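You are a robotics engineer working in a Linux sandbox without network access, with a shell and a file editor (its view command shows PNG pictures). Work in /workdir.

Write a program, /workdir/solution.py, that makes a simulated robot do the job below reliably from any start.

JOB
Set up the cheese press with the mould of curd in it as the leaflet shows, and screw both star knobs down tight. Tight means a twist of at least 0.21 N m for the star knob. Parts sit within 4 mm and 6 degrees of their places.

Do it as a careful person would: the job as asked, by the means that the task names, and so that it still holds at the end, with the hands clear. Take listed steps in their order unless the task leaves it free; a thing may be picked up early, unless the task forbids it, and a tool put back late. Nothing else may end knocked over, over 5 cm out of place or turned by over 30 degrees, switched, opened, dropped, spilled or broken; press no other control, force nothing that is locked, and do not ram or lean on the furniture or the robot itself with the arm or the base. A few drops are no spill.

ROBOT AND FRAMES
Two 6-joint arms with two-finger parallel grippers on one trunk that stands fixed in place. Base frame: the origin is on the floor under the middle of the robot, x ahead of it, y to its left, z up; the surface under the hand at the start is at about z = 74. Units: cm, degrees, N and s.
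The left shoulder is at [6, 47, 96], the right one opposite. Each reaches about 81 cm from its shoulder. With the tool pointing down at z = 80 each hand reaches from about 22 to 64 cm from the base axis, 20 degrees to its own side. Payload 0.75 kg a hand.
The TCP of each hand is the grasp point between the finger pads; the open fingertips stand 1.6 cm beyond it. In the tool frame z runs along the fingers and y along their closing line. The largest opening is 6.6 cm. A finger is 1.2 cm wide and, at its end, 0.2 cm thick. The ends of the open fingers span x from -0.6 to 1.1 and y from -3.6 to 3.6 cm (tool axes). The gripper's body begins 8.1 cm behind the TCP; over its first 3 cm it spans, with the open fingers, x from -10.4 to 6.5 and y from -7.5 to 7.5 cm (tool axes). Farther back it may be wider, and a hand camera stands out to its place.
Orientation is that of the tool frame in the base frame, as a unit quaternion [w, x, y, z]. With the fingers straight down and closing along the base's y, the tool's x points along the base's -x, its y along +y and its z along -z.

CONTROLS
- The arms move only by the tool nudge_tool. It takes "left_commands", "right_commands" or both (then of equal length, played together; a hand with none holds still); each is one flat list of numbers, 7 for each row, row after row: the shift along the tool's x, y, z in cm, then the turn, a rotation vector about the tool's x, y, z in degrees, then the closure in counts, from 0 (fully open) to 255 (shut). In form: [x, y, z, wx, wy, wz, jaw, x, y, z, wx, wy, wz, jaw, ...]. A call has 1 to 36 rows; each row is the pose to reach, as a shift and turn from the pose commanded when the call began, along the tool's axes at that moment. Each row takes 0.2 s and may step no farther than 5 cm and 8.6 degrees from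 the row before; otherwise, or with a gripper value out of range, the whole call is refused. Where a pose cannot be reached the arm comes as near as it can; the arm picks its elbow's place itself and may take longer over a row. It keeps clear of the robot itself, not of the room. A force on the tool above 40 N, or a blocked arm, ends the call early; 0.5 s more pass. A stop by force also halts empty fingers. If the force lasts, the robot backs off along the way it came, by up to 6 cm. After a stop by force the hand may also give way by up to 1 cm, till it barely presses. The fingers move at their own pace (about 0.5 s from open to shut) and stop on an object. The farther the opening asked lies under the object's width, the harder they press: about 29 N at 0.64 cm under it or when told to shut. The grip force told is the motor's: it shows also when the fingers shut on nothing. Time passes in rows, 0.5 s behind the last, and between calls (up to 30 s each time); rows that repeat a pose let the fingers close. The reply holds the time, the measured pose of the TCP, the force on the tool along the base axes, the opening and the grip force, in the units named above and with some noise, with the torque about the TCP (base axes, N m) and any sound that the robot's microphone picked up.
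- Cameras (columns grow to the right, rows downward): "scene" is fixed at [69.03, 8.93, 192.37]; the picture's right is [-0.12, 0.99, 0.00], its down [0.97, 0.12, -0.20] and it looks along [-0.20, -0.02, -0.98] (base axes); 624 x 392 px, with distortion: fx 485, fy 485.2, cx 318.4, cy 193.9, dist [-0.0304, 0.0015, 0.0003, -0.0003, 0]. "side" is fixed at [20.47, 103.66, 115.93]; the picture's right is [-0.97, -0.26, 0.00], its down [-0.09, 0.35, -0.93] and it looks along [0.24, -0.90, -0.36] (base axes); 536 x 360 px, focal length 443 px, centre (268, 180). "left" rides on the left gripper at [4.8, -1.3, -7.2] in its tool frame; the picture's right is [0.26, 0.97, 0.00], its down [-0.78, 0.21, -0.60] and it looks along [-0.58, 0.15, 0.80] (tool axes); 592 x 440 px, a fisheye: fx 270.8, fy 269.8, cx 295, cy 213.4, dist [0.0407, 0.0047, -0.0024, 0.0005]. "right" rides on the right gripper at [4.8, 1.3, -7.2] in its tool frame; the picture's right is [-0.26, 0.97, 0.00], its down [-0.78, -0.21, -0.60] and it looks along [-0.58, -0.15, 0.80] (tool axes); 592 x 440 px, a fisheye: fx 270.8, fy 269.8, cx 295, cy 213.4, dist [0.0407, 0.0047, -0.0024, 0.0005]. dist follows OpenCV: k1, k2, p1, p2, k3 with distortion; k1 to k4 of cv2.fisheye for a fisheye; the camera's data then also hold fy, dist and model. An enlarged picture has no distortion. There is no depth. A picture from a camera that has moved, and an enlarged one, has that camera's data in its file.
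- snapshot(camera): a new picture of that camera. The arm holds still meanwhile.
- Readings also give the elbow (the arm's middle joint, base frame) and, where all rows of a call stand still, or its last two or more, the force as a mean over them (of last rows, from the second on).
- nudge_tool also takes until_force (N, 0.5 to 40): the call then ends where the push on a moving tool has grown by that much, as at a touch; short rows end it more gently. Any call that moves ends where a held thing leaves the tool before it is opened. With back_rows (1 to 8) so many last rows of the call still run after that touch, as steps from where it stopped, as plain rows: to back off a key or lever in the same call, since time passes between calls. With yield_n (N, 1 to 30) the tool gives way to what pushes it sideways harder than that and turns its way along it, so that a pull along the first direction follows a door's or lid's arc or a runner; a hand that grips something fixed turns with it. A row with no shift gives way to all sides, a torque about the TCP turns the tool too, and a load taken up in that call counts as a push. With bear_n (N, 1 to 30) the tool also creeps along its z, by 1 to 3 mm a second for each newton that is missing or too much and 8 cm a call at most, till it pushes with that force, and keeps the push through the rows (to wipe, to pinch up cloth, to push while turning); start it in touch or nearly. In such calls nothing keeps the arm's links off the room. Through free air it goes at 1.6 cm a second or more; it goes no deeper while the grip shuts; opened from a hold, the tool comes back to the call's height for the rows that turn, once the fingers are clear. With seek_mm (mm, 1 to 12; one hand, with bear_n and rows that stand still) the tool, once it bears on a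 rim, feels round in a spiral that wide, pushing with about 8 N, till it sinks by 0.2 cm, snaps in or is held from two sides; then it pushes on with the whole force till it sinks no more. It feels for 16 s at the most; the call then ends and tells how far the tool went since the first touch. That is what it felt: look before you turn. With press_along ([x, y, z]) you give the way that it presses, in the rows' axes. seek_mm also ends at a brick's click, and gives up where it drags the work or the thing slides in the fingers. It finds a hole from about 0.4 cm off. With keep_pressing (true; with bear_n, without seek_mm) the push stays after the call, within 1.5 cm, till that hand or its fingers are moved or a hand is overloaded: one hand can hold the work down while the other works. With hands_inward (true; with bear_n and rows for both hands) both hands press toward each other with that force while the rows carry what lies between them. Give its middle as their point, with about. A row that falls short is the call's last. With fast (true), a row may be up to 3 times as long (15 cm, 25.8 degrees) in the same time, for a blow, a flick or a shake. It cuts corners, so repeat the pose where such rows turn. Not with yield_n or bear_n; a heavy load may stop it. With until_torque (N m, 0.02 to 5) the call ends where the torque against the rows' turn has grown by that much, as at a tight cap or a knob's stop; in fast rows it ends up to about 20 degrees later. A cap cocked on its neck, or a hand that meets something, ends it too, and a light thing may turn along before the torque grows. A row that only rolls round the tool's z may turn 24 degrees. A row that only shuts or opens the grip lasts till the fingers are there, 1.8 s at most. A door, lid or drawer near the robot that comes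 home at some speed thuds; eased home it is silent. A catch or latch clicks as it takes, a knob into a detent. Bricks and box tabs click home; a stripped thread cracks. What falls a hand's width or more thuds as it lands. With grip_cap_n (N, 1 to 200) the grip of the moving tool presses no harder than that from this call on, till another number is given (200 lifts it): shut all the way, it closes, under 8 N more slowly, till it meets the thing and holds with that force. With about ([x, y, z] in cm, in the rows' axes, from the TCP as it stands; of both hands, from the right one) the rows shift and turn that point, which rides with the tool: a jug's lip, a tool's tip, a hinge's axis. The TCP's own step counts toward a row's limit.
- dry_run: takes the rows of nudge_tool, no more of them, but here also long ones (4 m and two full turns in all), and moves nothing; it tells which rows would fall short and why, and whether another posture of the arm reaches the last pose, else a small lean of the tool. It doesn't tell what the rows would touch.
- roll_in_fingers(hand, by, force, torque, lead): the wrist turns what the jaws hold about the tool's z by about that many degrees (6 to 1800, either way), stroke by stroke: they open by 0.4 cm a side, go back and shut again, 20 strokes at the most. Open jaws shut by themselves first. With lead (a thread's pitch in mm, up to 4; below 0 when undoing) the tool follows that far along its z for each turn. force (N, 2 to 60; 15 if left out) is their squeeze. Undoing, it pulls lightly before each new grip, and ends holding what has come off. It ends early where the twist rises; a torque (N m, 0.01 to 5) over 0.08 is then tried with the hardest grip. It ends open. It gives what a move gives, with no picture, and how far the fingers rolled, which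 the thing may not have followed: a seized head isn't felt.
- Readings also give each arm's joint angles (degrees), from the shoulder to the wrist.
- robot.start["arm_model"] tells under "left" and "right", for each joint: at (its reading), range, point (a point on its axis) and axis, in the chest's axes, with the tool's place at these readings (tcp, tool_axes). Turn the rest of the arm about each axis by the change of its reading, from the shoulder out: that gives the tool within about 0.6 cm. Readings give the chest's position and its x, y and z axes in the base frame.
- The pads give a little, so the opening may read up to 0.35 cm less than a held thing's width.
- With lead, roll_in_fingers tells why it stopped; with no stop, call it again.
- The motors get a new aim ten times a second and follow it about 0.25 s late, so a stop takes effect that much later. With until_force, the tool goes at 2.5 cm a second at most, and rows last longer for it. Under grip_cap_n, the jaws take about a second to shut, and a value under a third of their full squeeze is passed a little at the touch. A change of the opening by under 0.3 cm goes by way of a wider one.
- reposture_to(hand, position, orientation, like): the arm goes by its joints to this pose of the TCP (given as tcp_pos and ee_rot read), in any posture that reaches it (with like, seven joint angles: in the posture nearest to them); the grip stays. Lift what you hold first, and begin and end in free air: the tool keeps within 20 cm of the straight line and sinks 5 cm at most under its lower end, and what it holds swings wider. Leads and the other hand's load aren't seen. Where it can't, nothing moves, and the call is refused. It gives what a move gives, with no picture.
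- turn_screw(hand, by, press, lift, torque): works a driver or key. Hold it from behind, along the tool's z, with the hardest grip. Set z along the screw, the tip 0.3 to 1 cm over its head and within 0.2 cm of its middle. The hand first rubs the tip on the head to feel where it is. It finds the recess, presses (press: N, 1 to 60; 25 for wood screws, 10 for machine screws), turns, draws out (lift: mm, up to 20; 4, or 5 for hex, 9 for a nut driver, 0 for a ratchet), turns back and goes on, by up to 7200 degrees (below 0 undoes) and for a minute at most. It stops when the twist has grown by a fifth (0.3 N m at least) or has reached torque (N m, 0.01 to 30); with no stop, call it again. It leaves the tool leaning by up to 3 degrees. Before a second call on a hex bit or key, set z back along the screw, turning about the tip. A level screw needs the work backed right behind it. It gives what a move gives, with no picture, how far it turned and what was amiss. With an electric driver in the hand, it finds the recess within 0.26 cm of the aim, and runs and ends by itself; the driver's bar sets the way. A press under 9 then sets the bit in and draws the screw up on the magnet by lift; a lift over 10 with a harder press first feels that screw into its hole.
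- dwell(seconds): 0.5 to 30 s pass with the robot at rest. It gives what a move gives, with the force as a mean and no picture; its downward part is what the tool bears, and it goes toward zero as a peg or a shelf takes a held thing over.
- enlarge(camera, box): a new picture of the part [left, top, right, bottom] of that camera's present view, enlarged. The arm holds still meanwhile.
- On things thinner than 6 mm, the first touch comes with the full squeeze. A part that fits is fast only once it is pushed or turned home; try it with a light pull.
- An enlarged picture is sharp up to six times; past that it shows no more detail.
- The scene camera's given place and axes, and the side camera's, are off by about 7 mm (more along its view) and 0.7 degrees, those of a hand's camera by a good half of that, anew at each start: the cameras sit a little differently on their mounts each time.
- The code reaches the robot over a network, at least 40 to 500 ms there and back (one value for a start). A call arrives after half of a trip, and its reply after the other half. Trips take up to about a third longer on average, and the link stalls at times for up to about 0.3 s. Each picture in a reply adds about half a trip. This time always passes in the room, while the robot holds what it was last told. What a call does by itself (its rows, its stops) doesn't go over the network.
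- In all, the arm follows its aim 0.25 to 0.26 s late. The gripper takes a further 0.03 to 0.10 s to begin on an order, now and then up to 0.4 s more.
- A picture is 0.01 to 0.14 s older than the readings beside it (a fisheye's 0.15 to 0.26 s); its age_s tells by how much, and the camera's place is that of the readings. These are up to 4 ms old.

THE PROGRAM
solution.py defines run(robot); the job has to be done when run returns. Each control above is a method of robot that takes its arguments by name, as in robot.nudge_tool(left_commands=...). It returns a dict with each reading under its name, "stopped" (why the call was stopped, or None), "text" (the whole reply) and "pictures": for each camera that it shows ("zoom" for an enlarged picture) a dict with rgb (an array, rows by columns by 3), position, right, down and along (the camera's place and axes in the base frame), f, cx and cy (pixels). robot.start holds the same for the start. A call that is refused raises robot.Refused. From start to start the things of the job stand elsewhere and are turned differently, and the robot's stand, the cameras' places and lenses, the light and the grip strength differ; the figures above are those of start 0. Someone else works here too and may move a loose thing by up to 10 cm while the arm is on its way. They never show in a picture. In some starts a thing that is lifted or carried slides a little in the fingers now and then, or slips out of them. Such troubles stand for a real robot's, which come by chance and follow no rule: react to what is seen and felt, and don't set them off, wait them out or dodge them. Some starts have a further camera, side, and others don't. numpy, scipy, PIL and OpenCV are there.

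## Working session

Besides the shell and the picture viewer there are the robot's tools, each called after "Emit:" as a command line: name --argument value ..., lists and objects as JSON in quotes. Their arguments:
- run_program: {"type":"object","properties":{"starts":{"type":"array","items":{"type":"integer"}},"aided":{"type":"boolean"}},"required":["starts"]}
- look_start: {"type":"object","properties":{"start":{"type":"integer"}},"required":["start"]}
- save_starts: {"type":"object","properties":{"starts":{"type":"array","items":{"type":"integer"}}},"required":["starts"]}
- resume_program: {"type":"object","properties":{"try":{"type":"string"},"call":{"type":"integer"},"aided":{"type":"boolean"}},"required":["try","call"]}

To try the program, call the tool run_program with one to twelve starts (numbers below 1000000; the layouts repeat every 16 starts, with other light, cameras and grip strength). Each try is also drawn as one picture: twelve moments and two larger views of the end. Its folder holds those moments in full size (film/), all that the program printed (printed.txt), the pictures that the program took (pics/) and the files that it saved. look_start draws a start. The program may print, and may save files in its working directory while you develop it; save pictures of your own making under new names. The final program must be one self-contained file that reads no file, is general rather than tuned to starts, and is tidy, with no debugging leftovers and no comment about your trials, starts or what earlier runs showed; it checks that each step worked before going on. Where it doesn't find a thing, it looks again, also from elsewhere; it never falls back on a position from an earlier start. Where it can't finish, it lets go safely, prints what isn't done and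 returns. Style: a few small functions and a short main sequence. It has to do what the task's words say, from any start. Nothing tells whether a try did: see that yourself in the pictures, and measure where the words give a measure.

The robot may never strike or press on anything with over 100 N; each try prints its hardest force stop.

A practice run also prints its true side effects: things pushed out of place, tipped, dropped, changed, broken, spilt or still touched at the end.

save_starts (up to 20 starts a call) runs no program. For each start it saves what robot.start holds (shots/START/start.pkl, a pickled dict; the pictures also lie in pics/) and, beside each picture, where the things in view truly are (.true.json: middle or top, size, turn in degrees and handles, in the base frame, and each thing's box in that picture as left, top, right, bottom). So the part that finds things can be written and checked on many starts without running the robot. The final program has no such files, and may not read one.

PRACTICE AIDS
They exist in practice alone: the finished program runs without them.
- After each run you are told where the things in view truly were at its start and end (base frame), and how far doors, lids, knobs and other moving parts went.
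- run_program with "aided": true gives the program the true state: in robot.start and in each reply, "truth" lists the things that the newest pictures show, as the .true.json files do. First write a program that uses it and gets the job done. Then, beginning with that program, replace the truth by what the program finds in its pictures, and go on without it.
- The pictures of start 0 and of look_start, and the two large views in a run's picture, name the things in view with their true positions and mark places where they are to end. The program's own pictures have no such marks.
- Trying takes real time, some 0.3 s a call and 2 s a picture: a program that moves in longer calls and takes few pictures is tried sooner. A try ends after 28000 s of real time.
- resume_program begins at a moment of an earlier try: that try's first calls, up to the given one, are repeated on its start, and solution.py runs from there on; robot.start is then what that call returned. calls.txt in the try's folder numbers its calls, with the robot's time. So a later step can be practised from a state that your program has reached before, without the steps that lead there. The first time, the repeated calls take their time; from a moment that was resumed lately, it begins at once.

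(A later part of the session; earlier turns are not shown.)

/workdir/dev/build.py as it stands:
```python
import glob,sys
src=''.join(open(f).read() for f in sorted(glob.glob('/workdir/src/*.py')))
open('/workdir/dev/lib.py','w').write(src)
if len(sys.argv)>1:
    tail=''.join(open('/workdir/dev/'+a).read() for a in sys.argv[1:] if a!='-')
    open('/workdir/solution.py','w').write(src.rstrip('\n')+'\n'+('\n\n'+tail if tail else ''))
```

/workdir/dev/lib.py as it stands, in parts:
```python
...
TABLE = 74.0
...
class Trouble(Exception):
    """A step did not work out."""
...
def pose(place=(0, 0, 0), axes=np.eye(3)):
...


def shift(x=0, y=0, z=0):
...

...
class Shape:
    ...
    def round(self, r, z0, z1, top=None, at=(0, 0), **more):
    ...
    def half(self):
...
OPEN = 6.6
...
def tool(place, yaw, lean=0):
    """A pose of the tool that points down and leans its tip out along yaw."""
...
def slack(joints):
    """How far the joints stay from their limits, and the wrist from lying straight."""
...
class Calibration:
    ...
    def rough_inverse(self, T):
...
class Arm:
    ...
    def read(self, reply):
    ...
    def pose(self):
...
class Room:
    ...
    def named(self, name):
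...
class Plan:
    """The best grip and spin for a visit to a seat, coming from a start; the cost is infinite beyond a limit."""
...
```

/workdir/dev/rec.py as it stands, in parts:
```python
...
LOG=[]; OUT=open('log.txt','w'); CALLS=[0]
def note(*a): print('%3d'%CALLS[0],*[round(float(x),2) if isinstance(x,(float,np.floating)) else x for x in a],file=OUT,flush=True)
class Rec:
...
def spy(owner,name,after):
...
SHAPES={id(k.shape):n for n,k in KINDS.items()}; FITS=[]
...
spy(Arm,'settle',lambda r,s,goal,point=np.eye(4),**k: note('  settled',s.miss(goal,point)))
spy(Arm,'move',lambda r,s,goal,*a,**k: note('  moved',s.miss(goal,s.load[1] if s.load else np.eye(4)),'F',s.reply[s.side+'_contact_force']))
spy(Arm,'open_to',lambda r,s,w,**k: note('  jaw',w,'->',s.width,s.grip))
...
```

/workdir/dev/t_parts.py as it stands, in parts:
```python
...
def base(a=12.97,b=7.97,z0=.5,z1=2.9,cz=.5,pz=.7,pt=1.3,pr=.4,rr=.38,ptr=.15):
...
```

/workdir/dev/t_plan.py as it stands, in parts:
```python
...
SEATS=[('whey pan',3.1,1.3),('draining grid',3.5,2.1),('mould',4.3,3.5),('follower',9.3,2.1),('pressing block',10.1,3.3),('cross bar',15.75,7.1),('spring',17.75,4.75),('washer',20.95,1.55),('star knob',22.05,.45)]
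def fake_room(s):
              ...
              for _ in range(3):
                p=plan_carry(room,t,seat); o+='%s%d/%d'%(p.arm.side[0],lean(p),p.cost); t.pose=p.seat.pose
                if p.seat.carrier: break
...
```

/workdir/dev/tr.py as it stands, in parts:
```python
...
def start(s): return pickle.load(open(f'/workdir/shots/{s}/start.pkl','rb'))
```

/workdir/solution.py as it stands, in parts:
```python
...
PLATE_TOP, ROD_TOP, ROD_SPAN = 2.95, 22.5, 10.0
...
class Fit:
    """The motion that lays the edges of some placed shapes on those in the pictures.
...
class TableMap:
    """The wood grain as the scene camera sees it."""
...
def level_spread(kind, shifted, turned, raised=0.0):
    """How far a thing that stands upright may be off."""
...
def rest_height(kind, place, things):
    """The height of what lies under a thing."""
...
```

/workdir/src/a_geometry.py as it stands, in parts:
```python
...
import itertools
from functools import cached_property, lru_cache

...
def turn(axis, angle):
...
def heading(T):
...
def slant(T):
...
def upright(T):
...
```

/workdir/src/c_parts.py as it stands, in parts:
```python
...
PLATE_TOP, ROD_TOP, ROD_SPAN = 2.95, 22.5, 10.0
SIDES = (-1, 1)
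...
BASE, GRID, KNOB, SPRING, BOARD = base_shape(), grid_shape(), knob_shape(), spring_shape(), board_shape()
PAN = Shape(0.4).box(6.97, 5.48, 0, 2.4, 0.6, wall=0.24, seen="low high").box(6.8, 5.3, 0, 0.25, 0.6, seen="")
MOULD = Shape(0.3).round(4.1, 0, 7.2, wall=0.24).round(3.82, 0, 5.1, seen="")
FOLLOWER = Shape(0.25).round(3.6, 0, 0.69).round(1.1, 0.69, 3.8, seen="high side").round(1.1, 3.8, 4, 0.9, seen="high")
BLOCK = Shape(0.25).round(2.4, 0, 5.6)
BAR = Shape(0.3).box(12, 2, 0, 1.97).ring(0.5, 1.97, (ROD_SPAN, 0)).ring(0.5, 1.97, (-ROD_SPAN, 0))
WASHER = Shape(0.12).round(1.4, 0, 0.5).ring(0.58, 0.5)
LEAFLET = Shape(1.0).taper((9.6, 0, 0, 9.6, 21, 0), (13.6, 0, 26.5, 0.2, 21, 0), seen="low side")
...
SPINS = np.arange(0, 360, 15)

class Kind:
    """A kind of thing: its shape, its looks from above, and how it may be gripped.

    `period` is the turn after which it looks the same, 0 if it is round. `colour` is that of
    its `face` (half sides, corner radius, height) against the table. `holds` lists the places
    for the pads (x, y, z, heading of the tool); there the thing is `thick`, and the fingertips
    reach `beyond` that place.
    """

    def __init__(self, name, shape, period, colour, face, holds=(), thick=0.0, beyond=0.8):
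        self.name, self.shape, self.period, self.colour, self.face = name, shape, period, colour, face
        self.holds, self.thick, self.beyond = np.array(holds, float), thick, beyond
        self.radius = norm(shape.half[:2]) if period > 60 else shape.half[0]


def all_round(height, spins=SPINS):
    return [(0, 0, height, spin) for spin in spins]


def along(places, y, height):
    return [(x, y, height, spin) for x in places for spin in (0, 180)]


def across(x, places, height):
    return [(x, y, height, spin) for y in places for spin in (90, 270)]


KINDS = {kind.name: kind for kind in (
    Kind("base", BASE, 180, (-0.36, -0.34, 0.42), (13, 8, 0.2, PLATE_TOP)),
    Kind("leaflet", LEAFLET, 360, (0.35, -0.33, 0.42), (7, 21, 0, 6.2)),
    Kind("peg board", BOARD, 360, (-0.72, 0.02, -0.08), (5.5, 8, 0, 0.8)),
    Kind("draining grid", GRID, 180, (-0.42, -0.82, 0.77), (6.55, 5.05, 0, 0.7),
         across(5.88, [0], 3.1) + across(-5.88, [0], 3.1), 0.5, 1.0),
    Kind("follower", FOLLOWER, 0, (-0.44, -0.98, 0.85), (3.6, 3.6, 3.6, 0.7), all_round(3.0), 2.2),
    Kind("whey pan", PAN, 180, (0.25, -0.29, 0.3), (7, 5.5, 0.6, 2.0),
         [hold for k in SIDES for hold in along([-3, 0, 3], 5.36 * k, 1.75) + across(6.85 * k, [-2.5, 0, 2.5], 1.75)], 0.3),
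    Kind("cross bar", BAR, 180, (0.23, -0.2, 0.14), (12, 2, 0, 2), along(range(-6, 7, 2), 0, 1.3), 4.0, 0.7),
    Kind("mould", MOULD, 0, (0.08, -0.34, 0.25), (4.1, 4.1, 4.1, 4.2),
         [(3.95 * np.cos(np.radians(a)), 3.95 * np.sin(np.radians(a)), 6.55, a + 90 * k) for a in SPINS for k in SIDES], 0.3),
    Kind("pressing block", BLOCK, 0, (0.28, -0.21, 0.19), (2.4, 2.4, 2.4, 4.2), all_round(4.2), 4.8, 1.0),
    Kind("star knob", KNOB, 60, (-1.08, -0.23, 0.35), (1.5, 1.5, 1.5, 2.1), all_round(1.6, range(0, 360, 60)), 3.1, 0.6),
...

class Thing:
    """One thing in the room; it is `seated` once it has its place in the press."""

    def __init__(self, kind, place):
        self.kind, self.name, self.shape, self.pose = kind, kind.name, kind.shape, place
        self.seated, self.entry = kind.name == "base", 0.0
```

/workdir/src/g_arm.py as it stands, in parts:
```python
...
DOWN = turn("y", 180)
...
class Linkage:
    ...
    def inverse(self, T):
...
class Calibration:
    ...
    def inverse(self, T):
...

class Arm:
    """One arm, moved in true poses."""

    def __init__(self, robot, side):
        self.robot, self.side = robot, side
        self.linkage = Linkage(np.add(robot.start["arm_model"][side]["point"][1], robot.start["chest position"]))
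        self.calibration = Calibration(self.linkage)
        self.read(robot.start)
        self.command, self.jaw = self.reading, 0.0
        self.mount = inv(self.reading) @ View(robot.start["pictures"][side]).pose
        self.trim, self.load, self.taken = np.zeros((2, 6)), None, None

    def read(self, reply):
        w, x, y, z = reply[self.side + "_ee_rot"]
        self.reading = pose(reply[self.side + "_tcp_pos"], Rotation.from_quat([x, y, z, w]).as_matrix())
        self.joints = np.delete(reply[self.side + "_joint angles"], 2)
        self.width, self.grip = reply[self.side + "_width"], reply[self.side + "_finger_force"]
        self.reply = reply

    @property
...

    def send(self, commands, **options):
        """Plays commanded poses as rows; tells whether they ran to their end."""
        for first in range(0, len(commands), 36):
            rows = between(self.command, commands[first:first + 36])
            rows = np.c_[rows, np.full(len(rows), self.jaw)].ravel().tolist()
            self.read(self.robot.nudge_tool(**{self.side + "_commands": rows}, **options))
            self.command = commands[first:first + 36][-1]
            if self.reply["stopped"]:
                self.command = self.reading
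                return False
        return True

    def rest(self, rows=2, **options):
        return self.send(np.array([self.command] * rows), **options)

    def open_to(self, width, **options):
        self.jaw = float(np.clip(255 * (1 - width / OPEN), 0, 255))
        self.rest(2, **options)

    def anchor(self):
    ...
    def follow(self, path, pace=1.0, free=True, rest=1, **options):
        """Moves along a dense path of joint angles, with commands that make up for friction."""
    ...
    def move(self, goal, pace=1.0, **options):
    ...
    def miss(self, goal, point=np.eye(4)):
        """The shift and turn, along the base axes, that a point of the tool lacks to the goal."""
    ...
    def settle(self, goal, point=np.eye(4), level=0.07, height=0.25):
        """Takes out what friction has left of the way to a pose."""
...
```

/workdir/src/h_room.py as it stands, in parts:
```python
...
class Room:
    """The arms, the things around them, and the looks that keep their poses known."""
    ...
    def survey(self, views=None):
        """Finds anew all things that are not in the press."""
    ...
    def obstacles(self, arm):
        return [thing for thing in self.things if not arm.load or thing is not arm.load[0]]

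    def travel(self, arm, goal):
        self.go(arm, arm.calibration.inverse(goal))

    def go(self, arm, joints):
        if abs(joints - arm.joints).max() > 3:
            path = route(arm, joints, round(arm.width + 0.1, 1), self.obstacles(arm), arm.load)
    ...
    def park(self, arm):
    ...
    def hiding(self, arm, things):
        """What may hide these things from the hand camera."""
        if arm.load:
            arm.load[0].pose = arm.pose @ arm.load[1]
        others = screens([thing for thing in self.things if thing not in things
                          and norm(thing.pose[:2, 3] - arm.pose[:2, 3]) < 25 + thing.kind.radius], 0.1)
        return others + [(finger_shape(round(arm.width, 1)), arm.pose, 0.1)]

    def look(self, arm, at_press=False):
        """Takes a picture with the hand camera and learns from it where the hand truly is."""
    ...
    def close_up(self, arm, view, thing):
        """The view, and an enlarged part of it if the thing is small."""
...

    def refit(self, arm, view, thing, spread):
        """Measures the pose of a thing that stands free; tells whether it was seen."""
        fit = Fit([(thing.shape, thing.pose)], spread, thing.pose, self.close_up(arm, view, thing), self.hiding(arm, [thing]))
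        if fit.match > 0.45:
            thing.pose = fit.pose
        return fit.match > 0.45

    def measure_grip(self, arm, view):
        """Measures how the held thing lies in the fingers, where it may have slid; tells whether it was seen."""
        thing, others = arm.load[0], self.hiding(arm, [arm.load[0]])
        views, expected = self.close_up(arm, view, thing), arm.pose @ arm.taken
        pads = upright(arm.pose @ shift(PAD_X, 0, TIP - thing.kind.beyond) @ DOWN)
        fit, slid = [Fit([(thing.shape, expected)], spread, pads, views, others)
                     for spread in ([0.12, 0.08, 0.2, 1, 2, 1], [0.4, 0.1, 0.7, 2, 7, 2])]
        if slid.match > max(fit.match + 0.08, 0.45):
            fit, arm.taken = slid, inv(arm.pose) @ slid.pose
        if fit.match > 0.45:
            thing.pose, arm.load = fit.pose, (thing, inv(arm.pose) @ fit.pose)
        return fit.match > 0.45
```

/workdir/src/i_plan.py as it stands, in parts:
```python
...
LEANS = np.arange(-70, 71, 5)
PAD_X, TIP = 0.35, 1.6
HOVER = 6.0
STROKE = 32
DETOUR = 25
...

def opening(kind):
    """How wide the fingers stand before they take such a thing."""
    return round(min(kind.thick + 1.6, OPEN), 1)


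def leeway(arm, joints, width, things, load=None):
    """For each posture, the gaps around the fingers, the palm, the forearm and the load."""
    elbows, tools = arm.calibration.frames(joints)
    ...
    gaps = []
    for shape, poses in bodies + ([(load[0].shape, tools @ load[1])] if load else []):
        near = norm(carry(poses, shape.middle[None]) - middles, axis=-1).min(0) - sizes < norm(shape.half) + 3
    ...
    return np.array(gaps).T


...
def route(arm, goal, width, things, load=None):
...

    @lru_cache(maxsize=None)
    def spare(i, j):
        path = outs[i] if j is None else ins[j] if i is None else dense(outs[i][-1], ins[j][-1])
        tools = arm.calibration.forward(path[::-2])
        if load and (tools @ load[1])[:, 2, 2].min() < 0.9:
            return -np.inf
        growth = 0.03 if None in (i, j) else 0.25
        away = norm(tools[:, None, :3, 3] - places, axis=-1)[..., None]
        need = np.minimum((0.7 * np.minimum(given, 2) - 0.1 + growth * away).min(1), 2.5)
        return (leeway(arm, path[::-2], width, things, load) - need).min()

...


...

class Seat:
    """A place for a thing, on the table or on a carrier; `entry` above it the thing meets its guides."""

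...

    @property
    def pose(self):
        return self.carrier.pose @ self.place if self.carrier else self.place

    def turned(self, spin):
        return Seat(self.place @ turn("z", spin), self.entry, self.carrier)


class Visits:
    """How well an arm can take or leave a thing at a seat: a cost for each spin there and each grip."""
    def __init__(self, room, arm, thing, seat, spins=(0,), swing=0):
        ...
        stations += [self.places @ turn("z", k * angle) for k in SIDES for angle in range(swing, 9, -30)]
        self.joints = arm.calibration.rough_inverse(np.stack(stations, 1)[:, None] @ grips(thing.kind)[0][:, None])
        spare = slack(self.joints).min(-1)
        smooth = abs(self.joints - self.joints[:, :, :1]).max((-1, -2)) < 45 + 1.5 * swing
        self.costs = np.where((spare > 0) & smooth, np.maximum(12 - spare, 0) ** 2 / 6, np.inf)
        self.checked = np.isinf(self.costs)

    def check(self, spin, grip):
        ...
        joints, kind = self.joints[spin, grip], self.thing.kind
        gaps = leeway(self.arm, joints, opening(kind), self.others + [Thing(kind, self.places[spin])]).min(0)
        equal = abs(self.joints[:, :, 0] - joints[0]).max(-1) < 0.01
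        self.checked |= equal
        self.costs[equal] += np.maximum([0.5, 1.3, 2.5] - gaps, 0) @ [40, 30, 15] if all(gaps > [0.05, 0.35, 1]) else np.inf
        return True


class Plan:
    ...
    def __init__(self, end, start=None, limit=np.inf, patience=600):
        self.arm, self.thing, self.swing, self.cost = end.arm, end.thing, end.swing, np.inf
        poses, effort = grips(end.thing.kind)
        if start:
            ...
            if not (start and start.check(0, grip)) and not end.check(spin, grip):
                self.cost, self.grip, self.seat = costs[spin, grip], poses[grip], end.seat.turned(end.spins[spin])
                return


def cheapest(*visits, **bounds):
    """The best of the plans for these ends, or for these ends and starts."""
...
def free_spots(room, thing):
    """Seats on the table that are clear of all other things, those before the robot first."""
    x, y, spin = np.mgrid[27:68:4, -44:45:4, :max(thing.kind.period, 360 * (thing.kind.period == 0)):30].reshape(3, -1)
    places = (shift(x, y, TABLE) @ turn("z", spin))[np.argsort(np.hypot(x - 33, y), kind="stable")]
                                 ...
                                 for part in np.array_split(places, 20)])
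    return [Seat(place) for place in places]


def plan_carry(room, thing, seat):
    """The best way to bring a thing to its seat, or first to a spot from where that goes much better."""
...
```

```bash
cd /workdir && python3 - <<'E'
s=open('src/c_parts.py').read()
a=s.index("class Kind:"); b=s.index("class Thing:")
s=s[:a]+'''class Kind:
    """A kind of thing: its shape, its looks from above, and the ways to hold it.

    `period` is the turn after which it looks the same, 0 if it is round. `colour` is that of
    its `face` (half sides, corner radius, height) against the table.
    """

    def __init__(self, name, shape, period, colour, face, *ways):
        self.name, self.shape, self.period, self.colour, self.face = name, shape, period, colour, face
        self.holds = np.array(sum(ways, []), float)
        self.radius = norm(shape.half[:2]) if period > 60 else shape.half[0]


def holds(places, thick, beyond=0.8, effort=0):
    """Places for the pads (x, y, z, heading), where the thing is so thick and the fingertips reach so far beyond."""
    return [(*place, thick, beyond, effort) for place in places]


def all_round(height, spins=SPINS):
    return [(0, 0, height, spin) for spin in spins]


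def along(xs, ys, height):
    return [(x, y, height, spin) for x in xs for y in ys for spin in (0, 180)]


def across(xs, ys, height):
    return [(x, y, height, spin) for x in xs for y in ys for spin in (90, 270)]


KINDS = {kind.name: kind for kind in (
    Kind("base", BASE, 180, (-0.36, -0.34, 0.42), (13, 8, 0.2, PLATE_TOP)),
    Kind("leaflet", LEAFLET, 360, (0.35, -0.33, 0.42), (7, 21, 0, 6.2)),
    Kind("peg board", BOARD, 360, (-0.72, 0.02, -0.08), (5.5, 8, 0, 0.8)),
    Kind("draining grid", GRID, 180, (-0.42, -0.82, 0.77), (6.55, 5.05, 0, 0.7),
         holds(across([-5.88, 5.88], [0], 3.1), 0.5, 1.0), holds(across([-5.88, 5.88], [-0.7, 0.7], 3.2), 0.5, 0.7, 12),
         holds(along([-5.88, 5.88], [0], 3.3), 3.0, 0.8, 30)),
    Kind("follower", FOLLOWER, 0, (-0.44, -0.98, 0.85), (3.6, 3.6, 3.6, 0.7), holds(all_round(3.0), 2.2)),
    Kind("whey pan", PAN, 180, (0.25, -0.29, 0.3), (7, 5.5, 0.6, 2.0),
         holds(along([-3, 0, 3], [-5.36, 5.36], 1.75) + across([-6.85, 6.85], [-2.5, 0, 2.5], 1.75), 0.3)),
    Kind("cross bar", BAR, 180, (0.23, -0.2, 0.14), (12, 2, 0, 2), holds(along(range(-6, 7, 2), [0], 1.3), 4.0, 0.7)),
    Kind("mould", MOULD, 0, (0.08, -0.34, 0.25), (4.1, 4.1, 4.1, 4.2),
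         holds([(3.95 * np.cos(np.radians(a)), 3.95 * np.sin(np.radians(a)), 6.55, a + 90 * k) for a in SPINS for k in SIDES], 0.3)),
    Kind("pressing block", BLOCK, 0, (0.28, -0.21, 0.19), (2.4, 2.4, 2.4, 4.2),
         holds(all_round(4.2), 4.8, 1.0), holds(all_round(4.9), 4.8, 0.4, 15)),
    Kind("star knob", KNOB, 60, (-1.08, -0.23, 0.35), (1.5, 1.5, 1.5, 2.1), holds(all_round(1.6, range(0, 360, 60)), 3.1, 0.6)),
    Kind("washer", WASHER, 0, (-0.45, -0.09, -0.8), (1.4, 1.4, 1.4, 0.5),
         holds(all_round(0.25), 2.8, 0.5), holds(all_round(0.15), 2.8, 0.0, 10)),
    Kind("spring", SPRING, 0, (0.0, -0.27, 0.35), (0.8, 0.8, 0.8, 1.7),
         holds(all_round(2.2), 1.6), holds(all_round(2.6), 1.6, 0.6, 15)))}


'''+s[b:]
open('src/c_parts.py','w').write(s)

s=open('src/i_plan.py').read()
s=s.replace('''def opening(kind):
    """How wide the fingers stand before they take such a thing."""
    return round(min(kind.thick + 1.6, OPEN), 1)
''','''def opening(thick):
    """How wide the fingers stand before they take something so thick."""
    return round(min(thick + 1.6, OPEN), 1)
''')
a=s.index("@lru_cache(maxsize=None)\ndef grips"); b=s.index("class Seat:")
s=s[:a]+'''@lru_cache(maxsize=None)
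def grips(kind):
    """The poses of the tool in which it may hold such a thing, with the thickness and the effort of each."""
    x, y, z, spin, thick, beyond, effort = kind.holds.repeat(len(LEANS), 0).T
    lean = np.tile(LEANS, len(kind.holds))
    corner = 0.45 * np.clip(lean / 20, -1, 1) * (beyond == 0)
    return shift(x, y, z) @ tool((0, 0, 0), spin, lean) @ shift(-PAD_X - corner, 0, beyond - TIP), thick, effort + abs(lean) / 2


'''+s[b:]
s=s.replace("gaps = leeway(self.arm, joints, opening(kind), self.others","gaps = leeway(self.arm, joints, opening(grips(kind)[1][grip]), self.others")
s=s.replace("poses, effort = grips(end.thing.kind)","poses, thick, effort = grips(end.thing.kind)")
s=s.replace('''                self.cost, self.grip, self.seat = costs[spin, grip], poses[grip], end.seat.turned(end.spins[spin])
''','''                self.cost, self.seat = costs[spin, grip], end.seat.turned(end.spins[spin])
                self.grip, self.thick = poses[grip], thick[grip]
''')
s=s.replace('''    return [Seat(place) for place in places]
''','''    return [Seat(place) for place in shift(z=0.4 * (thing.name == "washer")) @ places]
''')
a=s.index("def plan_carry")
s=s[:a]+'''def takings(room, thing):
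    return [Visits(room, arm, thing, Seat(thing.pose, thing.entry)) for arm in room.arms]


def plan_carry(room, thing, seat, detour=DETOUR):
    """The best way to bring a thing to its seat, or first to a spot on the table if that is worth the detour."""
    spins, swing = (0, 180) if thing.kind.period == 180 else SPINS, STROKE * (thing.name == "star knob")
    starts, ends = takings(room, thing), [Visits(room, arm, thing, seat, spins, swing) for arm in room.arms]
    best, taking, leaving = cheapest(ends, starts), cheapest(starts).cost, cheapest(ends).cost
    limit = best.cost - detour
    for spot in free_spots(room, thing) if limit > taking + leaving else []:
        stops = [Visits(room, arm, thing, spot) for arm in room.arms]
        onward = cheapest(ends, stops, limit=limit - taking, patience=8).cost
        first = onward < np.inf and cheapest(stops, starts, limit=limit - onward, patience=8)
        if first and first.cost < np.inf:
            best, limit = first, first.cost + onward - 6
        if limit < taking + leaving + 4:
            break
    if np.isinf(best.cost):
        raise Trouble(f"no way was found to bring the {thing.name} to its place")
    return best


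'''
open('src/i_plan.py','w').write(s)
s=open('src/h_room.py').read()
s=s.replace("shift(PAD_X, 0, TIP - thing.kind.beyond)","shift(PAD_X, 0, TIP / 2)")
open('src/h_room.py','w').write(s)
E
sed -i "s/t.pose=p.seat.pose/t.pose=p.seat.pose; t.pose[2,3]-=.4*(n=='washer' and not p.seat.carrier)/" dev/t_plan.py
python3 dev/build.py && cd dev && (timeout 200 python3 t_plan.py 0 1 2 3 4 5 6 7 > /tmp/p0.txt 2>&1 & timeout 200 python3 t_plan.py 8 9 10 11 12 13 14 15 > /tmp/p1.txt 2>&1; wait; cat /tmp/p0.txt /tmp/p1.txt)
```

```text
0 59s pan:l0/2 grid:l30/35 moul:r45/41 foll:r0/1>(31,0)>l5/4 bloc:l10/5 bar:l15/10 spri:r30/16 spri:l45/78 wash:r30/16 wash:!! knob:r35/18 knob:l40/27
1 4s pan:l5/5 grid:l30/41 moul:r0/1 foll:r15/9 bloc:r10/6 bar:l0/2>(31,12)>r5/3 spri:r0/1 spri:r30/17 wash:r0/1 wash:r25/13 knob:r0/1 knob:r30/16
2 4s pan:r15/17 grid:l55/61 moul:r0/1 foll:r10/7 bloc:r15/9 bar:l0/1>(31,0)>r20/12 spri:r30/16 spri:r35/22 wash:r5/3 wash:r35/19 knob:r5/3 knob:r40/23
3 5s pan:l20/15 grid:l45/40 moul:r0/0 foll:r0/1 bloc:r0/1 bar:l0/0>(35,4)>r0/1 spri:r0/1 spri:!! wash:r0/1 wash:r15/8 knob:r0/1 knob:r25/14
4 4s pan:l10/8 grid:l45/48 moul:r0/0 foll:r0/1 bloc:r55/38 bar:l0/1>(35,4)>r0/0 spri:r15/9 spri:r0/1 wash:r10/6 wash:r10/6 knob:r35/19 knob:r0/1
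5 5s pan:l0/0>(31,4)>r0/0 grid:l30/41 moul:r0/0 foll:r0/1 bloc:r0/1 bar:l0/2>(35,4)>r0/1 spri:r20/12 spri:r25/13 wash:r0/1 wash:r20/11 knob:r20/12 knob:r20/13
6 4s pan:l5/4 grid:l30/39 moul:r0/1 foll:r0/2 bloc:r0/0 bar:l25/28 spri:r15/9 spri:r0/1 wash:r10/7 wash:r0/1 knob:r45/40 knob:r25/15
7 3s pan:l0/5 grid:l35/44 moul:r30/17 foll:r0/1 bloc:r50/62 bar:l0/1>(31,8)>r0/0 spri:r0/1 spri:r40/21 wash:r5/3 wash:r35/18 knob:r15/8 knob:r40/23
8 3s pan:l0/1 grid:l30/40 moul:r0/0 foll:r5/4 bloc:r30/16 bar:l20/14 spri:r0/1 spri:r35/18 wash:r0/0 wash:r35/18 knob:r0/1 knob:r40/22
9 3s pan:l0/0 grid:l50/57 moul:r0/1 foll:r10/6 bloc:r35/19 bar:l0/1 spri:r5/5 spri:r45/25 wash:r0/1 wash:r45/24 knob:r45/33 knob:r55/40
10 2s pan:l5/4 grid:l40/36 moul:r0/1 foll:r15/8 bloc:r15/9 bar:l0/1>(31,0)>r10/7 spri:r0/1 spri:r45/24 wash:r0/0 wash:r40/21 knob:r0/1 knob:r45/51
11 3s pan:l0/1 grid:l30/39 moul:l10/7 foll:r25/15 bloc:r35/19 bar:l0/1 spri:r40/22 spri:r30/17 wash:r40/21 wash:r30/16 knob:r50/28 knob:r35/19
12 5s pan:r0/1 grid:l0/5>(31,4)>l30/37 moul:r0/0 foll:r0/1 bloc:r0/1 bar:l0/1>(35,0)>r0/0 spri:r0/1 spri:r10/6 wash:r0/1 wash:r5/4 knob:r20/14 knob:r10/7
13 2s pan:l20/12 grid:l55/48 moul:r0/1 foll:r50/41 bloc:r5/4 bar:l0/2>(31,4)>r0/0 spri:r0/1 spri:r35/19 wash:r0/1 wash:r35/19 knob:r0/1 knob:r40/22
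14 105s pan:l0/1 grid:l50/48 moul:l15/8 foll:r45/24 bloc:r45/26 bar:l20/23 spri:r30/16 spri:r0/1>(31,0)>l10/5 wash:r30/16 wash:!! knob:r35/20 knob:r50/46>(27,-8)>l10/6
```

```bash
cd /workdir && python3 - <<'E'
s=open('src/i_plan.py').read()
s=s.replace('''        self.joints = arm.calibration.rough_inverse(np.stack(stations, 1)[:, None] @ grips(thing.kind)[0][:, None])
        spare = slack(self.joints).min(-1)
        smooth = abs(self.joints - self.joints[:, :, :1]).max((-1, -2)) < 45 + 1.5 * swing
        self.costs = np.where((spare > 0) & smooth, np.maximum(12 - spare, 0) ** 2 / 6, np.inf)
''','''        poses = grips(thing.kind)[0]
        self.joints = np.array([arm.calibration.rough_inverse(T @ poses[:, None]) for T in np.stack(stations, 1)], np.float32)
        spare = slack(self.joints).min(-1)
        smooth = abs(self.joints - self.joints[:, :, :1]).max((-1, -2)) < 45 + 1.5 * swing
        possible = (spare > 0) & smooth & (tip_height(seat.pose @ poses) > 0.05)
        self.costs = np.where(possible, np.maximum(12 - spare, 0) ** 2 / 6, np.inf)
''')
s=s.replace('''def leeway(arm,''','''def tip_height(tools):
    """How high over the table the lower corner of the fingertips is."""
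    return (tools @ [PAD_X, 0, TIP, 1])[..., 2] - 0.5 * abs(tools[..., 2, 0]) - TABLE


def leeway(arm,''')
s=s.replace(''':max(thing.kind.period, 360 * (thing.kind.period == 0)):30]''',''':thing.kind.period or 1:30]''')
s=s.replace('''    spins, swing = (0, 180) if thing.kind.period == 180 else SPINS, STROKE * (thing.name == "star knob")
''','''    spins, swing = (0, 180) if thing.kind.period == 180 else SPINS, STROKE * (thing.name == "star knob")
''')
s=s.replace('''        stops = [Visits(room, arm, thing, spot) for arm in room.arms]
        onward = cheapest(ends, stops, limit=limit - taking, patience=8).cost
        first = onward < np.inf and cheapest(stops, starts, limit=limit - onward, patience=8)
        if first and first.cost < np.inf:
            best, limit = first, first.cost + onward - 6
''','''        onward = cheapest(ends, [Visits(room, arm, thing, spot) for arm in room.arms], limit=limit - taking, patience=10).cost
        if onward < np.inf:
            stops = [Visits(room, arm, thing, spot, range(0, 360, thing.kind.period or 30)) for arm in room.arms]
            first = cheapest(stops, starts, limit=limit - onward, patience=10)
            if first.cost < np.inf:
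                best, limit = first, first.cost + onward - 6
''')
open('src/i_plan.py','w').write(s)
E
python3 dev/build.py && cd dev && (timeout 200 python3 t_plan.py 0 1 2 3 4 5 6 7 > /tmp/p0.txt 2>&1 & timeout 200 python3 t_plan.py 8 9 10 11 12 13 14 15 > /tmp/p1.txt 2>&1; wait; cat /tmp/p0.txt /tmp/p1.txt)
```

```text
0 19s pan:l0/2 grid:l30/35 moul:r45/41 foll:r0/1>(31,0)>l5/4 bloc:l10/5 bar:l15/10 spri:r30/16 spri:l45/78 wash:r30/16 wash:!! knob:r35/18 knob:l40/27
1 4s pan:l5/5 grid:l30/41 moul:r0/1 foll:r15/9 bloc:r10/6 bar:l0/1>(31,12)>r5/3 spri:r0/1 spri:r30/17 wash:r0/1 wash:r25/13 knob:r0/1 knob:r30/16
2 3s pan:r15/17 grid:l55/61 moul:r0/1 foll:r10/7 bloc:r15/9 bar:l0/1>(31,0)>r20/12 spri:r30/16 spri:r35/22 wash:r5/3 wash:r35/19 knob:r5/3 knob:r40/23
3 4s pan:l20/15 grid:l45/40 moul:r0/0 foll:r0/1 bloc:r0/1 bar:l0/0>(35,4)>r0/1 spri:r0/1 spri:!! wash:r0/1 wash:r15/8 knob:r0/1 knob:r25/14
4 3s pan:l10/8 grid:l45/48 moul:r0/0 foll:r0/1 bloc:r55/38 bar:l0/1>(35,4)>r0/0 spri:r15/9 spri:r0/1 wash:r10/6 wash:r10/6 knob:r35/19 knob:r0/1
5 3s pan:l0/0>(31,4)>r0/0 grid:l30/41 moul:r0/0 foll:r0/1 bloc:r0/1 bar:l0/1>(35,4)>r0/1 spri:r20/12 spri:r25/13 wash:r0/1 wash:r20/11 knob:r20/12 knob:r20/13
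6 3s pan:l5/4 grid:l30/39 moul:r0/1 foll:r0/2 bloc:r0/0 bar:l25/28 spri:r15/9 spri:r0/1 wash:r10/7 wash:r0/1 knob:r45/40 knob:r25/15
7 3s pan:l0/5 grid:l35/44 moul:r30/17 foll:r0/1 bloc:r50/62 bar:l0/1>(31,8)>r0/0 spri:r0/1 spri:r40/21 wash:r5/3 wash:r35/18 knob:r15/8 knob:r40/23
8 3s pan:l0/1 grid:l30/40 moul:r0/0 foll:r5/4 bloc:r30/16 bar:l20/14 spri:r0/1 spri:r35/18 wash:r0/0 wash:r35/18 knob:r0/1 knob:r40/22
9 3s pan:l0/0 grid:l50/57 moul:r0/1 foll:r10/6 bloc:r35/19 bar:l0/1 spri:r5/5 spri:r45/25 wash:r0/1 wash:r45/24 knob:r45/33 knob:r55/40
10 3s pan:l5/4 grid:l40/36 moul:r0/1 foll:r15/8 bloc:r15/9 bar:l0/1>(31,0)>r10/7 spri:r0/1 spri:r45/24 wash:r0/0 wash:r40/21 knob:r0/1 knob:r45/51
11 3s pan:l0/1 grid:l30/39 moul:l10/7 foll:r25/15 bloc:r35/19 bar:l0/1 spri:r40/22 spri:r30/17 wash:r40/21 wash:r30/16 knob:r50/28 knob:r35/19
12 9s pan:r0/1 grid:l0/2>(31,4)>l30/37 moul:r0/0 foll:r0/1 bloc:r0/1 bar:l0/1>(35,0)>r0/0 spri:r0/1 spri:r10/6 wash:r0/1 wash:r5/4 knob:r20/14 knob:r10/7
13 3s pan:l20/12 grid:l55/48 moul:r0/1 foll:r50/41 bloc:r5/4 bar:l0/1>(31,4)>r0/0 spri:r0/1 spri:r35/19 wash:r0/1 wash:r35/19 knob:r0/1 knob:r40/22
14 16s pan:l0/1 grid:l50/48 moul:l15/8 foll:r45/24 bloc:r45/26 bar:l20/23 spri:r30/16 spri:r0/0>(31,0)>l10/5 wash:r30/16 wash:!! knob:r35/20 knob:r50/46>(31,0)>l10/6
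15 18s pan:l0/1 grid:l30/54 moul:l0/0 foll:r45/25 bloc:r45/24 bar:l0/1 spri:r35/19 spri:r40/25>(31,0)>l15/8 wash:r35/19 wash:r65/79 knob:r40/23 knob:r0/0>(31,0)>l15/8
```

```bash
cd /workdir/dev && cat > /tmp/d.py <<'E'
import sys; sys.path.insert(0,'/workdir/dev')
from t_plan import *
room=fake_room(0); base=room.base
for n,z,e in SEATS[:7]:
    for t,x in zip(room.named(n),(0,) if len(room.named(n))==1 else (-10,10)): t.pose=base.pose@shift(x,0,z)
t=max(room.named('washer'),key=lambda t:t.pose[1,3]); seat=Seat(shift(-10,0,20.95),1.55,base); print(seat.pose[:3,3])
starts=takings(room,t); ends=[Visits(room,a,t,seat,SPINS) for a in room.arms]
print([Plan(v).cost for v in starts],[Plan(v).cost for v in ends])
for spot in free_spots(room,t)[:4]:
    st=[Visits(room,a,t,spot) for a in room.arms]
    print(spot.pose[:3,3],[Plan(v).cost for v in st],cheapest(ends,[Visits(room,a,t,spot) for a in room.arms],patience=10).cost,cheapest(ends,st).cost, cheapest([Visits(room,a,t,spot,range(0,360,30)) for a in room.arms],starts).cost)
E
python3 /tmp/d.py
```

```text
[52.572 19.062 94.95 ]
[inf, np.float64(0.0)] [np.float64(0.016082310469452448), inf]
[31.   0.  74.4] [np.float64(10.0), np.float64(10.0)] inf 11.602849397847118 10.681731164455414
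[35.   0.  74.4] [np.float64(10.0), np.float64(10.0)] inf 11.451953087040843 10.569471895694733
[31.  -4.  74.4] [np.float64(10.0), np.float64(10.0)] inf 11.480894003102245 10.849412739276886
[31.   4.  74.4] [np.float64(10.0), np.float64(10.0)] inf 11.77364662666029 10.63049602508545
```

```bash
cd /workdir && python3 - <<'E'
s=open('src/i_plan.py').read()
s=s.replace('''        possible = (spare > 0) & smooth & (tip_height(seat.pose @ poses) > 0.05)
        self.costs = np.where(possible, np.maximum(12 - spare, 0) ** 2 / 6, np.inf)
''','''        self.tips = tip_height(seat.pose @ poses)
        self.costs = np.where((spare > 0) & smooth & (self.tips > 0.08), np.maximum(12 - spare, 0) ** 2 / 6, np.inf)
''')
s=s.replace('''        self.costs[equal] += np.maximum([0.5, 1.3, 2.5] - gaps, 0) @ [40, 30, 15] if all(gaps > [0.05, 0.35, 1]) else np.inf
''','''        tightness = np.maximum([min(0.5, self.tips[grip]), 1.3, 2.5] - gaps, 0) @ [40, 30, 15]
        self.costs[equal] += tightness if all(gaps > [0.05, 0.35, 1]) else np.inf
''')
open('src/i_plan.py','w').write(s)
E
python3 dev/build.py && cd dev && timeout 200 python3 t_plan.py 0 14 15
```

```text
0 7s pan:l0/2 grid:l30/35 moul:r45/41 foll:r0/1>(31,0)>l5/4 bloc:l10/5 bar:l15/10 spri:r30/16 spri:l45/78 wash:r30/16 wash:r0/0>(31,0)>l0/11 knob:r35/18 knob:l40/27
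14 4s pan:l0/1 grid:l50/48 moul:l15/8 foll:r45/24 bloc:r45/26 bar:l20/23 spri:r30/16 spri:r0/0>(31,0)>l10/5 wash:r30/16 wash:r0/0>(31,0)>l10/16 knob:r35/20 knob:r50/46>(31,0)>l10/6
15 12s pan:l0/1 grid:l30/54 moul:l0/0 foll:r45/25 bloc:r45/24 bar:l0/1 spri:r35/19 spri:r40/25>(31,0)>l15/8 wash:r35/19 wash:r5/14>(31,0)>l15/18 knob:r40/23 knob:r0/0>(31,0)>l15/8
```

```bash
cd /workdir && python3 - <<'E'
import re
s=open('src/g_arm.py').read()
s=s.replace("self.trim, self.load, self.taken = np.zeros((2, 6)), None, None","self.trim, self.load = np.zeros((2, 6)), None")
s=s.replace('''    def open_to(self, width, **options):
        self.jaw = float(np.clip(255 * (1 - width / OPEN), 0, 255))
        self.rest(2, **options)
''','''    def open_to(self, width):
        self.jaw = float(np.clip(255 * (1 - width / OPEN), 0, 255))
        self.rest()

    def stir(self, radius):
        """Moves the command round a level spiral and back."""
        share = np.linspace(0, 1, 21)[1:]
        spiral = radius * np.minimum(2 * share, 1) * np.exp(5j * np.pi * share)
        self.send(shift(np.r_[spiral.real, 0, 0], np.r_[spiral.imag, 0, 0]) @ self.command)
''')
s=s.replace('''    def rest(self, rows=2, **options):
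        return self.send(np.array([self.command] * rows), **options)
''','''    def rest(self):
        self.send(np.array([self.command] * 2))
''')
s=s.replace('''        self.width, self.grip = reply[self.side + "_width"], reply[self.side + "_finger_force"]
        self.reply = reply
''','''        self.width, self.twist = reply[self.side + "_width"], reply[self.side + "_moment"][2]
        self.reply = reply
''')
s=s.replace('''class Arm:
''','''class Load:
    """A held thing: its pose in the tool as it was taken and as last seen, and where it came from."""

    def __init__(self, thing, grip, thick, origin):
        self.thing, self.taken, self.grip, self.thick, self.origin = thing, grip, grip, thick, origin


class Arm:
''')
s=s.replace('''    def send(self, commands, **options):''','''    @property
    def holding(self):
        return bool(self.load) and 0.5 * self.load.thick - 0.03 < self.width < self.load.thick + 0.6

    def send(self, commands, **options):''')
open('src/g_arm.py','w').write(s)

s=open('src/i_plan.py').read()
s=s.replace("[(load[0].shape, tools @ load[1])]","[(load.thing.shape, tools @ load.grip)]").replace("(tools @ load[1])[:, 2, 2].min() < 0.9",'load.thing.name == "mould" and (tools @ load.grip)[:, 2, 2].min() < 0.9')
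s=s.replace("self.arm, self.thing, self.swing, self.cost = end.arm, end.thing, end.swing, np.inf","self.arm, self.thing, self.swing, self.cost = end.arm, end.thing, end.swing, np.inf\n        self.origin = start and start.seat")
s=s.replace('''spins, swing = (0, 180) if thing.kind.period == 180 else SPINS, STROKE * (thing.name == "star knob")''','''spins, swing = (0, 180) if thing.kind.period == 180 else SPINS, SWINGS[0] * (thing.name == "star knob")''').replace("STROKE = 32","SWINGS = (32, 62, 92)")
open('src/i_plan.py','w').write(s)

s=open('src/h_room.py').read()
s=s.replace("thing is not arm.load[0]","thing is not arm.load.thing").replace("arm.load[0].pose = arm.pose @ arm.load[1]","arm.load.thing.pose = arm.pose @ arm.load.grip")
a=s.index("    def refit(self, arm, view, thing, spread):")
s=s[:a]+'''    def measure(self, arm, view, thing, narrow, wide, frame=None):
        """Fits a thing near its pose, or farther off if it fits clearly better there; tells whether it is near."""
        views, others = self.close_up(arm, view, thing), self.hiding(arm, [thing])
        near, far = [Fit([(thing.shape, thing.pose)], spread, thing.pose if frame is None else frame, views, others)
                     for spread in (narrow, wide)]
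        fit = far if far.match > near.match + 0.08 else near
        if fit.match < 0.45:
            raise Trouble(f"the {thing.name} is not seen where it should be")
        thing.pose = fit.pose
        return fit is near

    def watch(self, arm, at_press):
        """Checks that the load is still held, and measures how it lies in the fingers."""
        load, view = arm.load, self.look(arm, at_press)
        if not arm.holding:
            raise Trouble(f"the {load.thing.name} is not in the fingers")
        load.thing.pose, pads = arm.pose @ load.taken, upright(arm.pose @ shift(PAD_X, 0, TIP / 2) @ DOWN)
        firm = self.measure(arm, view, load.thing, [0.12, 0.08, 0.2, 1, 2, 1], [0.4, 0.1, 0.7, 2, 7, 2], pads)
        load.grip = inv(arm.pose) @ load.thing.pose
        load.taken = load.taken if firm else load.grip


'''
s=s.replace('''        if arm.load:
            arm.load.thing.pose = arm.pose @ arm.load.grip
''','''        if arm.load and arm.load.thing not in things:
            arm.load.thing.pose = arm.pose @ arm.load.grip
''')
s=s.replace('''    def travel(self, arm, goal):
''','''    def travel(self, arm, goal):
        for other in self.arms:
            if other is not arm:
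                self.park(other)
''')
open('src/h_room.py','w').write(s)
E
cat > src/j_skills.py <<'E'
# ---------------------------------------------------------------- handling

def lift(arm, height):
    arm.move(shift(z=height) @ arm.pose, 0.5)


def reach_around(arm, goal):
    """Lowers the open fingers to a pose; where that is at the table, they feel for it."""
    arm.move(shift(z=2.2) @ goal, 0.5)
    arm.settle(shift(z=2.2) @ goal, level=0.15, height=0.5)
    arm.move(goal, 0.3)
    arm.settle(goal, level=0.1)
    if tip_height(goal) < 0.25:
        arm.move(shift(z=-0.5) @ goal, 0.2, free=False)
    if norm(arm.miss(goal)[:3]) > 0.8:
        raise Trouble("the fingers did not get around a part")


def pick(room, plan):
    """Takes a thing from where it stands and measures how it lies in the fingers."""
    arm, thing = plan.arm, plan.thing
    arm.open_to(opening(plan.thick))
    for _ in range(3):
        room.travel(arm, shift(z=plan.origin.rise) @ thing.pose @ plan.grip)
        spreads = level_spread(thing.kind, 0.35, 2, 0.05), level_spread(thing.kind, 1.0, 6, 0.05)
        if room.measure(arm, room.look(arm), thing, *spreads):
            break
    reach_around(arm, thing.pose @ plan.grip)
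    grip = inv(arm.pose) @ thing.pose
    arm.open_to(0)
    arm.load = Load(thing, shift(y=(inv(plan.grip) - grip)[1, 3]) @ grip, plan.thick, Seat(thing.pose, thing.entry))
    if not arm.holding:
        raise Trouble(f"the {thing.name} is not in the fingers")
    lift(arm, plan.origin.rise)
    room.watch(arm, False)


def lower(arm, aim, entry):
    """Lowers the load step by step, stirring it where it sticks; tells whether it got down."""
    for height in [*np.arange(entry - 1.0, 0.3, -1.5), -0.4]:
        stuck = lambda: -arm.miss(aim(0), arm.load.grip)[2] > max(height, 0) + 0.6
        arm.move(aim(height), 0.2, free=False)
        if stuck():
            arm.stir(0.3)
        if stuck() or not arm.holding:
            return False
    return True


def let_go(arm, seat):
    """Opens the fingers and draws them up from a thing at a seat."""
    thing = arm.load.thing
    arm.open_to(opening(arm.load.thick))
    arm.load, thing.pose, thing.entry = None, seat.pose, seat.entry
    lift(arm, seat.rise)


def put(room, arm, seat, swing=0):
    """Sets the held thing into a seat, a knob with a first turn; tells whether it is seen to sit there."""
    load, at_press = arm.load, bool(seat.carrier)
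    aim = lambda height, spin=swing: shift(z=height) @ seat.pose @ turn("z", spin) @ inv(load.grip)
    room.travel(arm, aim(seat.rise))
    room.watch(arm, at_press)
    for attempt in range(4):
        arm.move(aim(seat.entry + 0.6), 0.4)
        arm.settle(aim(seat.entry + 0.6), load.grip, height=0.3)
        room.watch(arm, at_press)
        arm.settle(aim(seat.entry + 0.6), load.grip, height=0.3)
        if lower(arm, aim, seat.entry):
            break
    else:
        raise Trouble(f"the {load.thing.name} does not go down to its place")
    if swing:
        arm.stir(0.2)
        arm.follow(arm.calibration.inverse(aim(-0.4, np.linspace(swing, -swing, swing))), 0.6, free=False)
    let_go(arm, seat.turned(-swing))
    if not at_press:
        load.thing.pose[2, 3] = rest_height(load.thing.kind, seat.pose[:3, 3], room.things)
    return room.measure(arm, room.look(arm, at_press), load.thing, [0.12, 0.12, 0.12, 0.7, 0.7, 1], [0.5, 0.5, 0.8, 4, 4, 3])


def recover(room):
    """Puts back what is still held, draws the hands clear, and looks for all loose things anew."""
    for arm in room.arms:
        if arm.holding:
            with suppress(Trouble):
                put(room, arm, arm.load.origin)
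        if arm.load and not arm.holding:
            arm.open_to(opening(arm.load.thick))
            arm.load = None
    room.survey()


E
cat > src/k_screw.py <<'E'
# ---------------------------------------------------------------- screwing

PITCH = 0.125


def stance(room, knob):
    """The arm and the grip from which a knob is best turned, with strokes as long as they come easily."""
    seat = Seat(pose(knob.pose[:3, 3]), 0.5)
    plans = [Plan(Visits(room, arm, knob, seat, SPINS[:4], swing)) for arm in room.arms for swing in SWINGS]
    plan = min(plans, key=lambda plan: plan.cost - 0.15 * plan.swing)
    if np.isinf(plan.cost):
        raise Trouble("a star knob is out of reach")
    return plan


def screw(room, knob, angle):
    """Turns a knob clockwise by strokes, by this angle or until it is tight; tells whether it is."""
    plan = stance(room, knob)
    arm, middle, turned = plan.arm, heading(plan.seat.pose), 0.0
    aim = lambda spin: pose(knob.pose[:3, 3]) @ turn("z", middle + spin) @ plan.grip
    flats = lambda: plan.swing - (plan.swing + middle - heading(knob.pose)) % 60
    arm.open_to(opening(plan.thick))
    room.travel(arm, shift(z=3) @ aim(flats()))
    room.measure(arm, room.look(arm, True), knob, [0.03, 0.03, 0.15, 0, 0, 4], [0.03, 0.03, 0.4, 0, 0, 15])
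    spin, tight = flats(), False
    reach_around(arm, aim(spin))
    while turned < angle and not tight:
        arm.follow(arm.calibration.inverse(aim(np.linspace(spin, flats(), 31))), 0.9)
        arm.settle(aim(flats()), inv(plan.grip), level=0.15, height=0.3)
        arm.open_to(0)
        tight = not arm.follow(arm.calibration.inverse(aim(np.linspace(flats(), -plan.swing, 31))), 0.6, False, 2, until_torque=0.3)
        spin = -plan.swing - arm.miss(aim(-plan.swing))[5]
        step = flats() - spin
        note("STROKE", arm.side, plan.swing, step, knob.pose[2, 3] - TABLE, arm.width, arm.twist, arm.miss(aim(spin), inv(plan.grip))[:3])
        knob.pose, turned = shift(z=-PITCH * step / 360) @ knob.pose @ turn("z", -step), turned + step
        arm.open_to(opening(plan.thick))
    lift(arm, 3)
    return tight


E
cat > src/l_main.py <<'E'
# ---------------------------------------------------------------- the job

# The leaflet's steps: the part, its places along the base, the height of its foot, and how far above that it meets its guides.
RODS = (-ROD_SPAN, ROD_SPAN)
STEPS = [("whey pan", [0], 3.1, 1.3), ("draining grid", [0], 3.5, 2.1), ("mould", [0], 4.3, 3.5),
         ("follower", [0], 9.3, 2.1), ("pressing block", [0], 10.1, 3.3), ("cross bar", [0], 15.75, 7.1),
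         ("spring", RODS, 17.75, 4.75), ("washer", RODS, 20.95, 1.55), ("star knob", RODS, 22.05, 0.45)]


def persist(room, step, *arguments):
    """Repeats a step, setting things straight in between, until it has worked."""
    for attempt in range(8):
        try:
            if step(room, *arguments):
                return
        except Trouble as trouble:
            note("TROUBLE", trouble)
            if attempt == 7:
                raise
            recover(room)
    raise Trouble("a part did not come to sit in its place")


def assemble(room, name, seat, later):
    """Carries a part to its seat, or toward it; tells whether it sits there. Its twin is left for a later seat."""
    loose = [thing for thing in room.named(name) if not thing.seated]
    if not loose:
        raise Trouble(f"the {name} was not found")
    side = np.sign(seat.pose[1, 3] - later.pose[1, 3])
    plan = plan_carry(room, max(loose, key=lambda thing: (thing.entry, side * thing.pose[1, 3])), seat)
    pick(room, plan)
    plan.thing.seated = put(room, plan.arm, plan.seat, plan.swing) and bool(plan.seat.carrier)
    if plan.thing.seated:
        plan.thing.pose = plan.seat.turned(-plan.swing).pose
    return plan.thing.seated


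E
sed -i 's/^from functools import cached_property, lru_cache/from contextlib import suppress\nfrom functools import cached_property, lru_cache/' src/a_geometry.py
python3 - <<'E'
s=open('/workdir/dev/rec.py').read()
a=s.index("spy(Arm,'move'"); 
s=s[:a]+'''spy(Arm,'move',lambda r,s,goal,*a,**k: note('  moved',s.miss(goal,s.load.grip if s.load else np.eye(4)),'F',s.reply[s.side+'_contact_force']))
spy(Arm,'open_to',lambda r,s,w: note('  jaw',w,'->',s.width))
spy(Arm,'stir',lambda r,s,w: note('  stirred',s.pose[:3,3]))
spy(Room,'survey',lambda r,s,*a: note('survey',' '.join('%s(%.1f,%.1f,%.1f,%.0f)'%(t.name.split()[-1][:4],*t.pose[:3,3],heading(t.pose)) for t in s.things)))
spy(globals(),'plan_carry',lambda p,room,t,*a: note('PLAN',t.name,t.pose[:3,3],p.arm.side,'lean',180-slant(p.grip),'cost',p.cost,'grip',p.grip[:3,3],'to',p.seat.pose[:3,3]))
spy(globals(),'lower',lambda r,arm,aim,e: note('LOWER',r,arm.miss(aim(0),arm.load.grip)))
spy(globals(),'put',lambda r,room,arm,seat,*a: (note('PUT',r),tell(seat)))
class Pk(pickle.Pickler):
    def persistent_id(s,o):
        if isinstance(o,Rec): return ('robot',0)
        if isinstance(o,TableMap): return ('map',0)
        if isinstance(o,Kind): return ('kind',o.name)
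        if isinstance(o,Shape): return ('shape',SHAPES[id(o)])
        if isinstance(o,type) and globals().get(o.__name__) is o and o.__module__==Room.__module__: return ('class',o.__name__)
def checkpoint(room,tag='',**more):
    room.scene.rgb=None
    for a in room.arms: a.reply={k:v for k,v in a.reply.items() if k!='pictures'}
    Pk(open('state%d.pkl'%CALLS[0],'wb')).dump((room,more)); note('CHECKPOINT',CALLS[0],tag)
    if not hasattr(room.map,'saved'): room.map.saved=1; np.save('map.npy',np.float16(room.map.grain))
def restore(robot,folder,call):
    m=TableMap.__new__(TableMap); m.grain=np.float32(np.load(f'/workdir/runs/{folder}/map.npy'))
    class U(pickle.Unpickler):
        def persistent_load(s,p): return robot if p[0]=='robot' else m if p[0]=='map' else KINDS[p[1]] if p[0]=='kind' else KINDS[p[1]].shape if p[0]=='shape' else globals()[p[1]]
    CALLS[0]=call; return U(open(f'/workdir/runs/{folder}/state{call}.pkl','rb')).load()[0]
def run(robot):
    robot=Rec(robot)
    try: main(robot)
    except Exception: note(traceback.format_exc()); print(traceback.format_exc()[-300:])
    finally: pickle.dump((LOG,FITS),open('log.pkl','wb')); note('cpu',time.process_time(),'sim',max(r.get('time',0) for _,_,r in LOG))
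def truths(): return next((r['truth'] for _,_,r in LOG[::-1] if 'truth' in r),[])
def tell(seat):
    T=[t for t in truths() if norm(np.subtract(t['centre'],seat.pose[:3,3])*[1,1,.3])<3.5]
    if T: note('TRUTH',[(t['name'].split()[-1],t['centre'],t['yaw'],t['tilt']) for t in T])
'''
open('/workdir/dev/rec.py','w').write(s)
E
cat > dev/x_d.py <<'E'
def main(robot):
    room=Room(robot); checkpoint(room,'ready')
    for name,places,height,entry in STEPS:
        seats=[Seat(shift(x,0,height),entry,room.base) for x in places]
        for seat in seats:
            persist(room,assemble,name,seat,seats[-1]); checkpoint(room,name)
            if name=='star knob':
                knob=min(room.named(name),key=lambda t:norm(t.pose[:3,3]-seat.pose[:3,3])); screw(room,knob,1500); tell(seat); checkpoint(room,'down')
E
python3 dev/build.py rec.py x_d.py && python3 -c "import ast;ast.parse(open('solution.py').read())"
```

```text
(no output)
```

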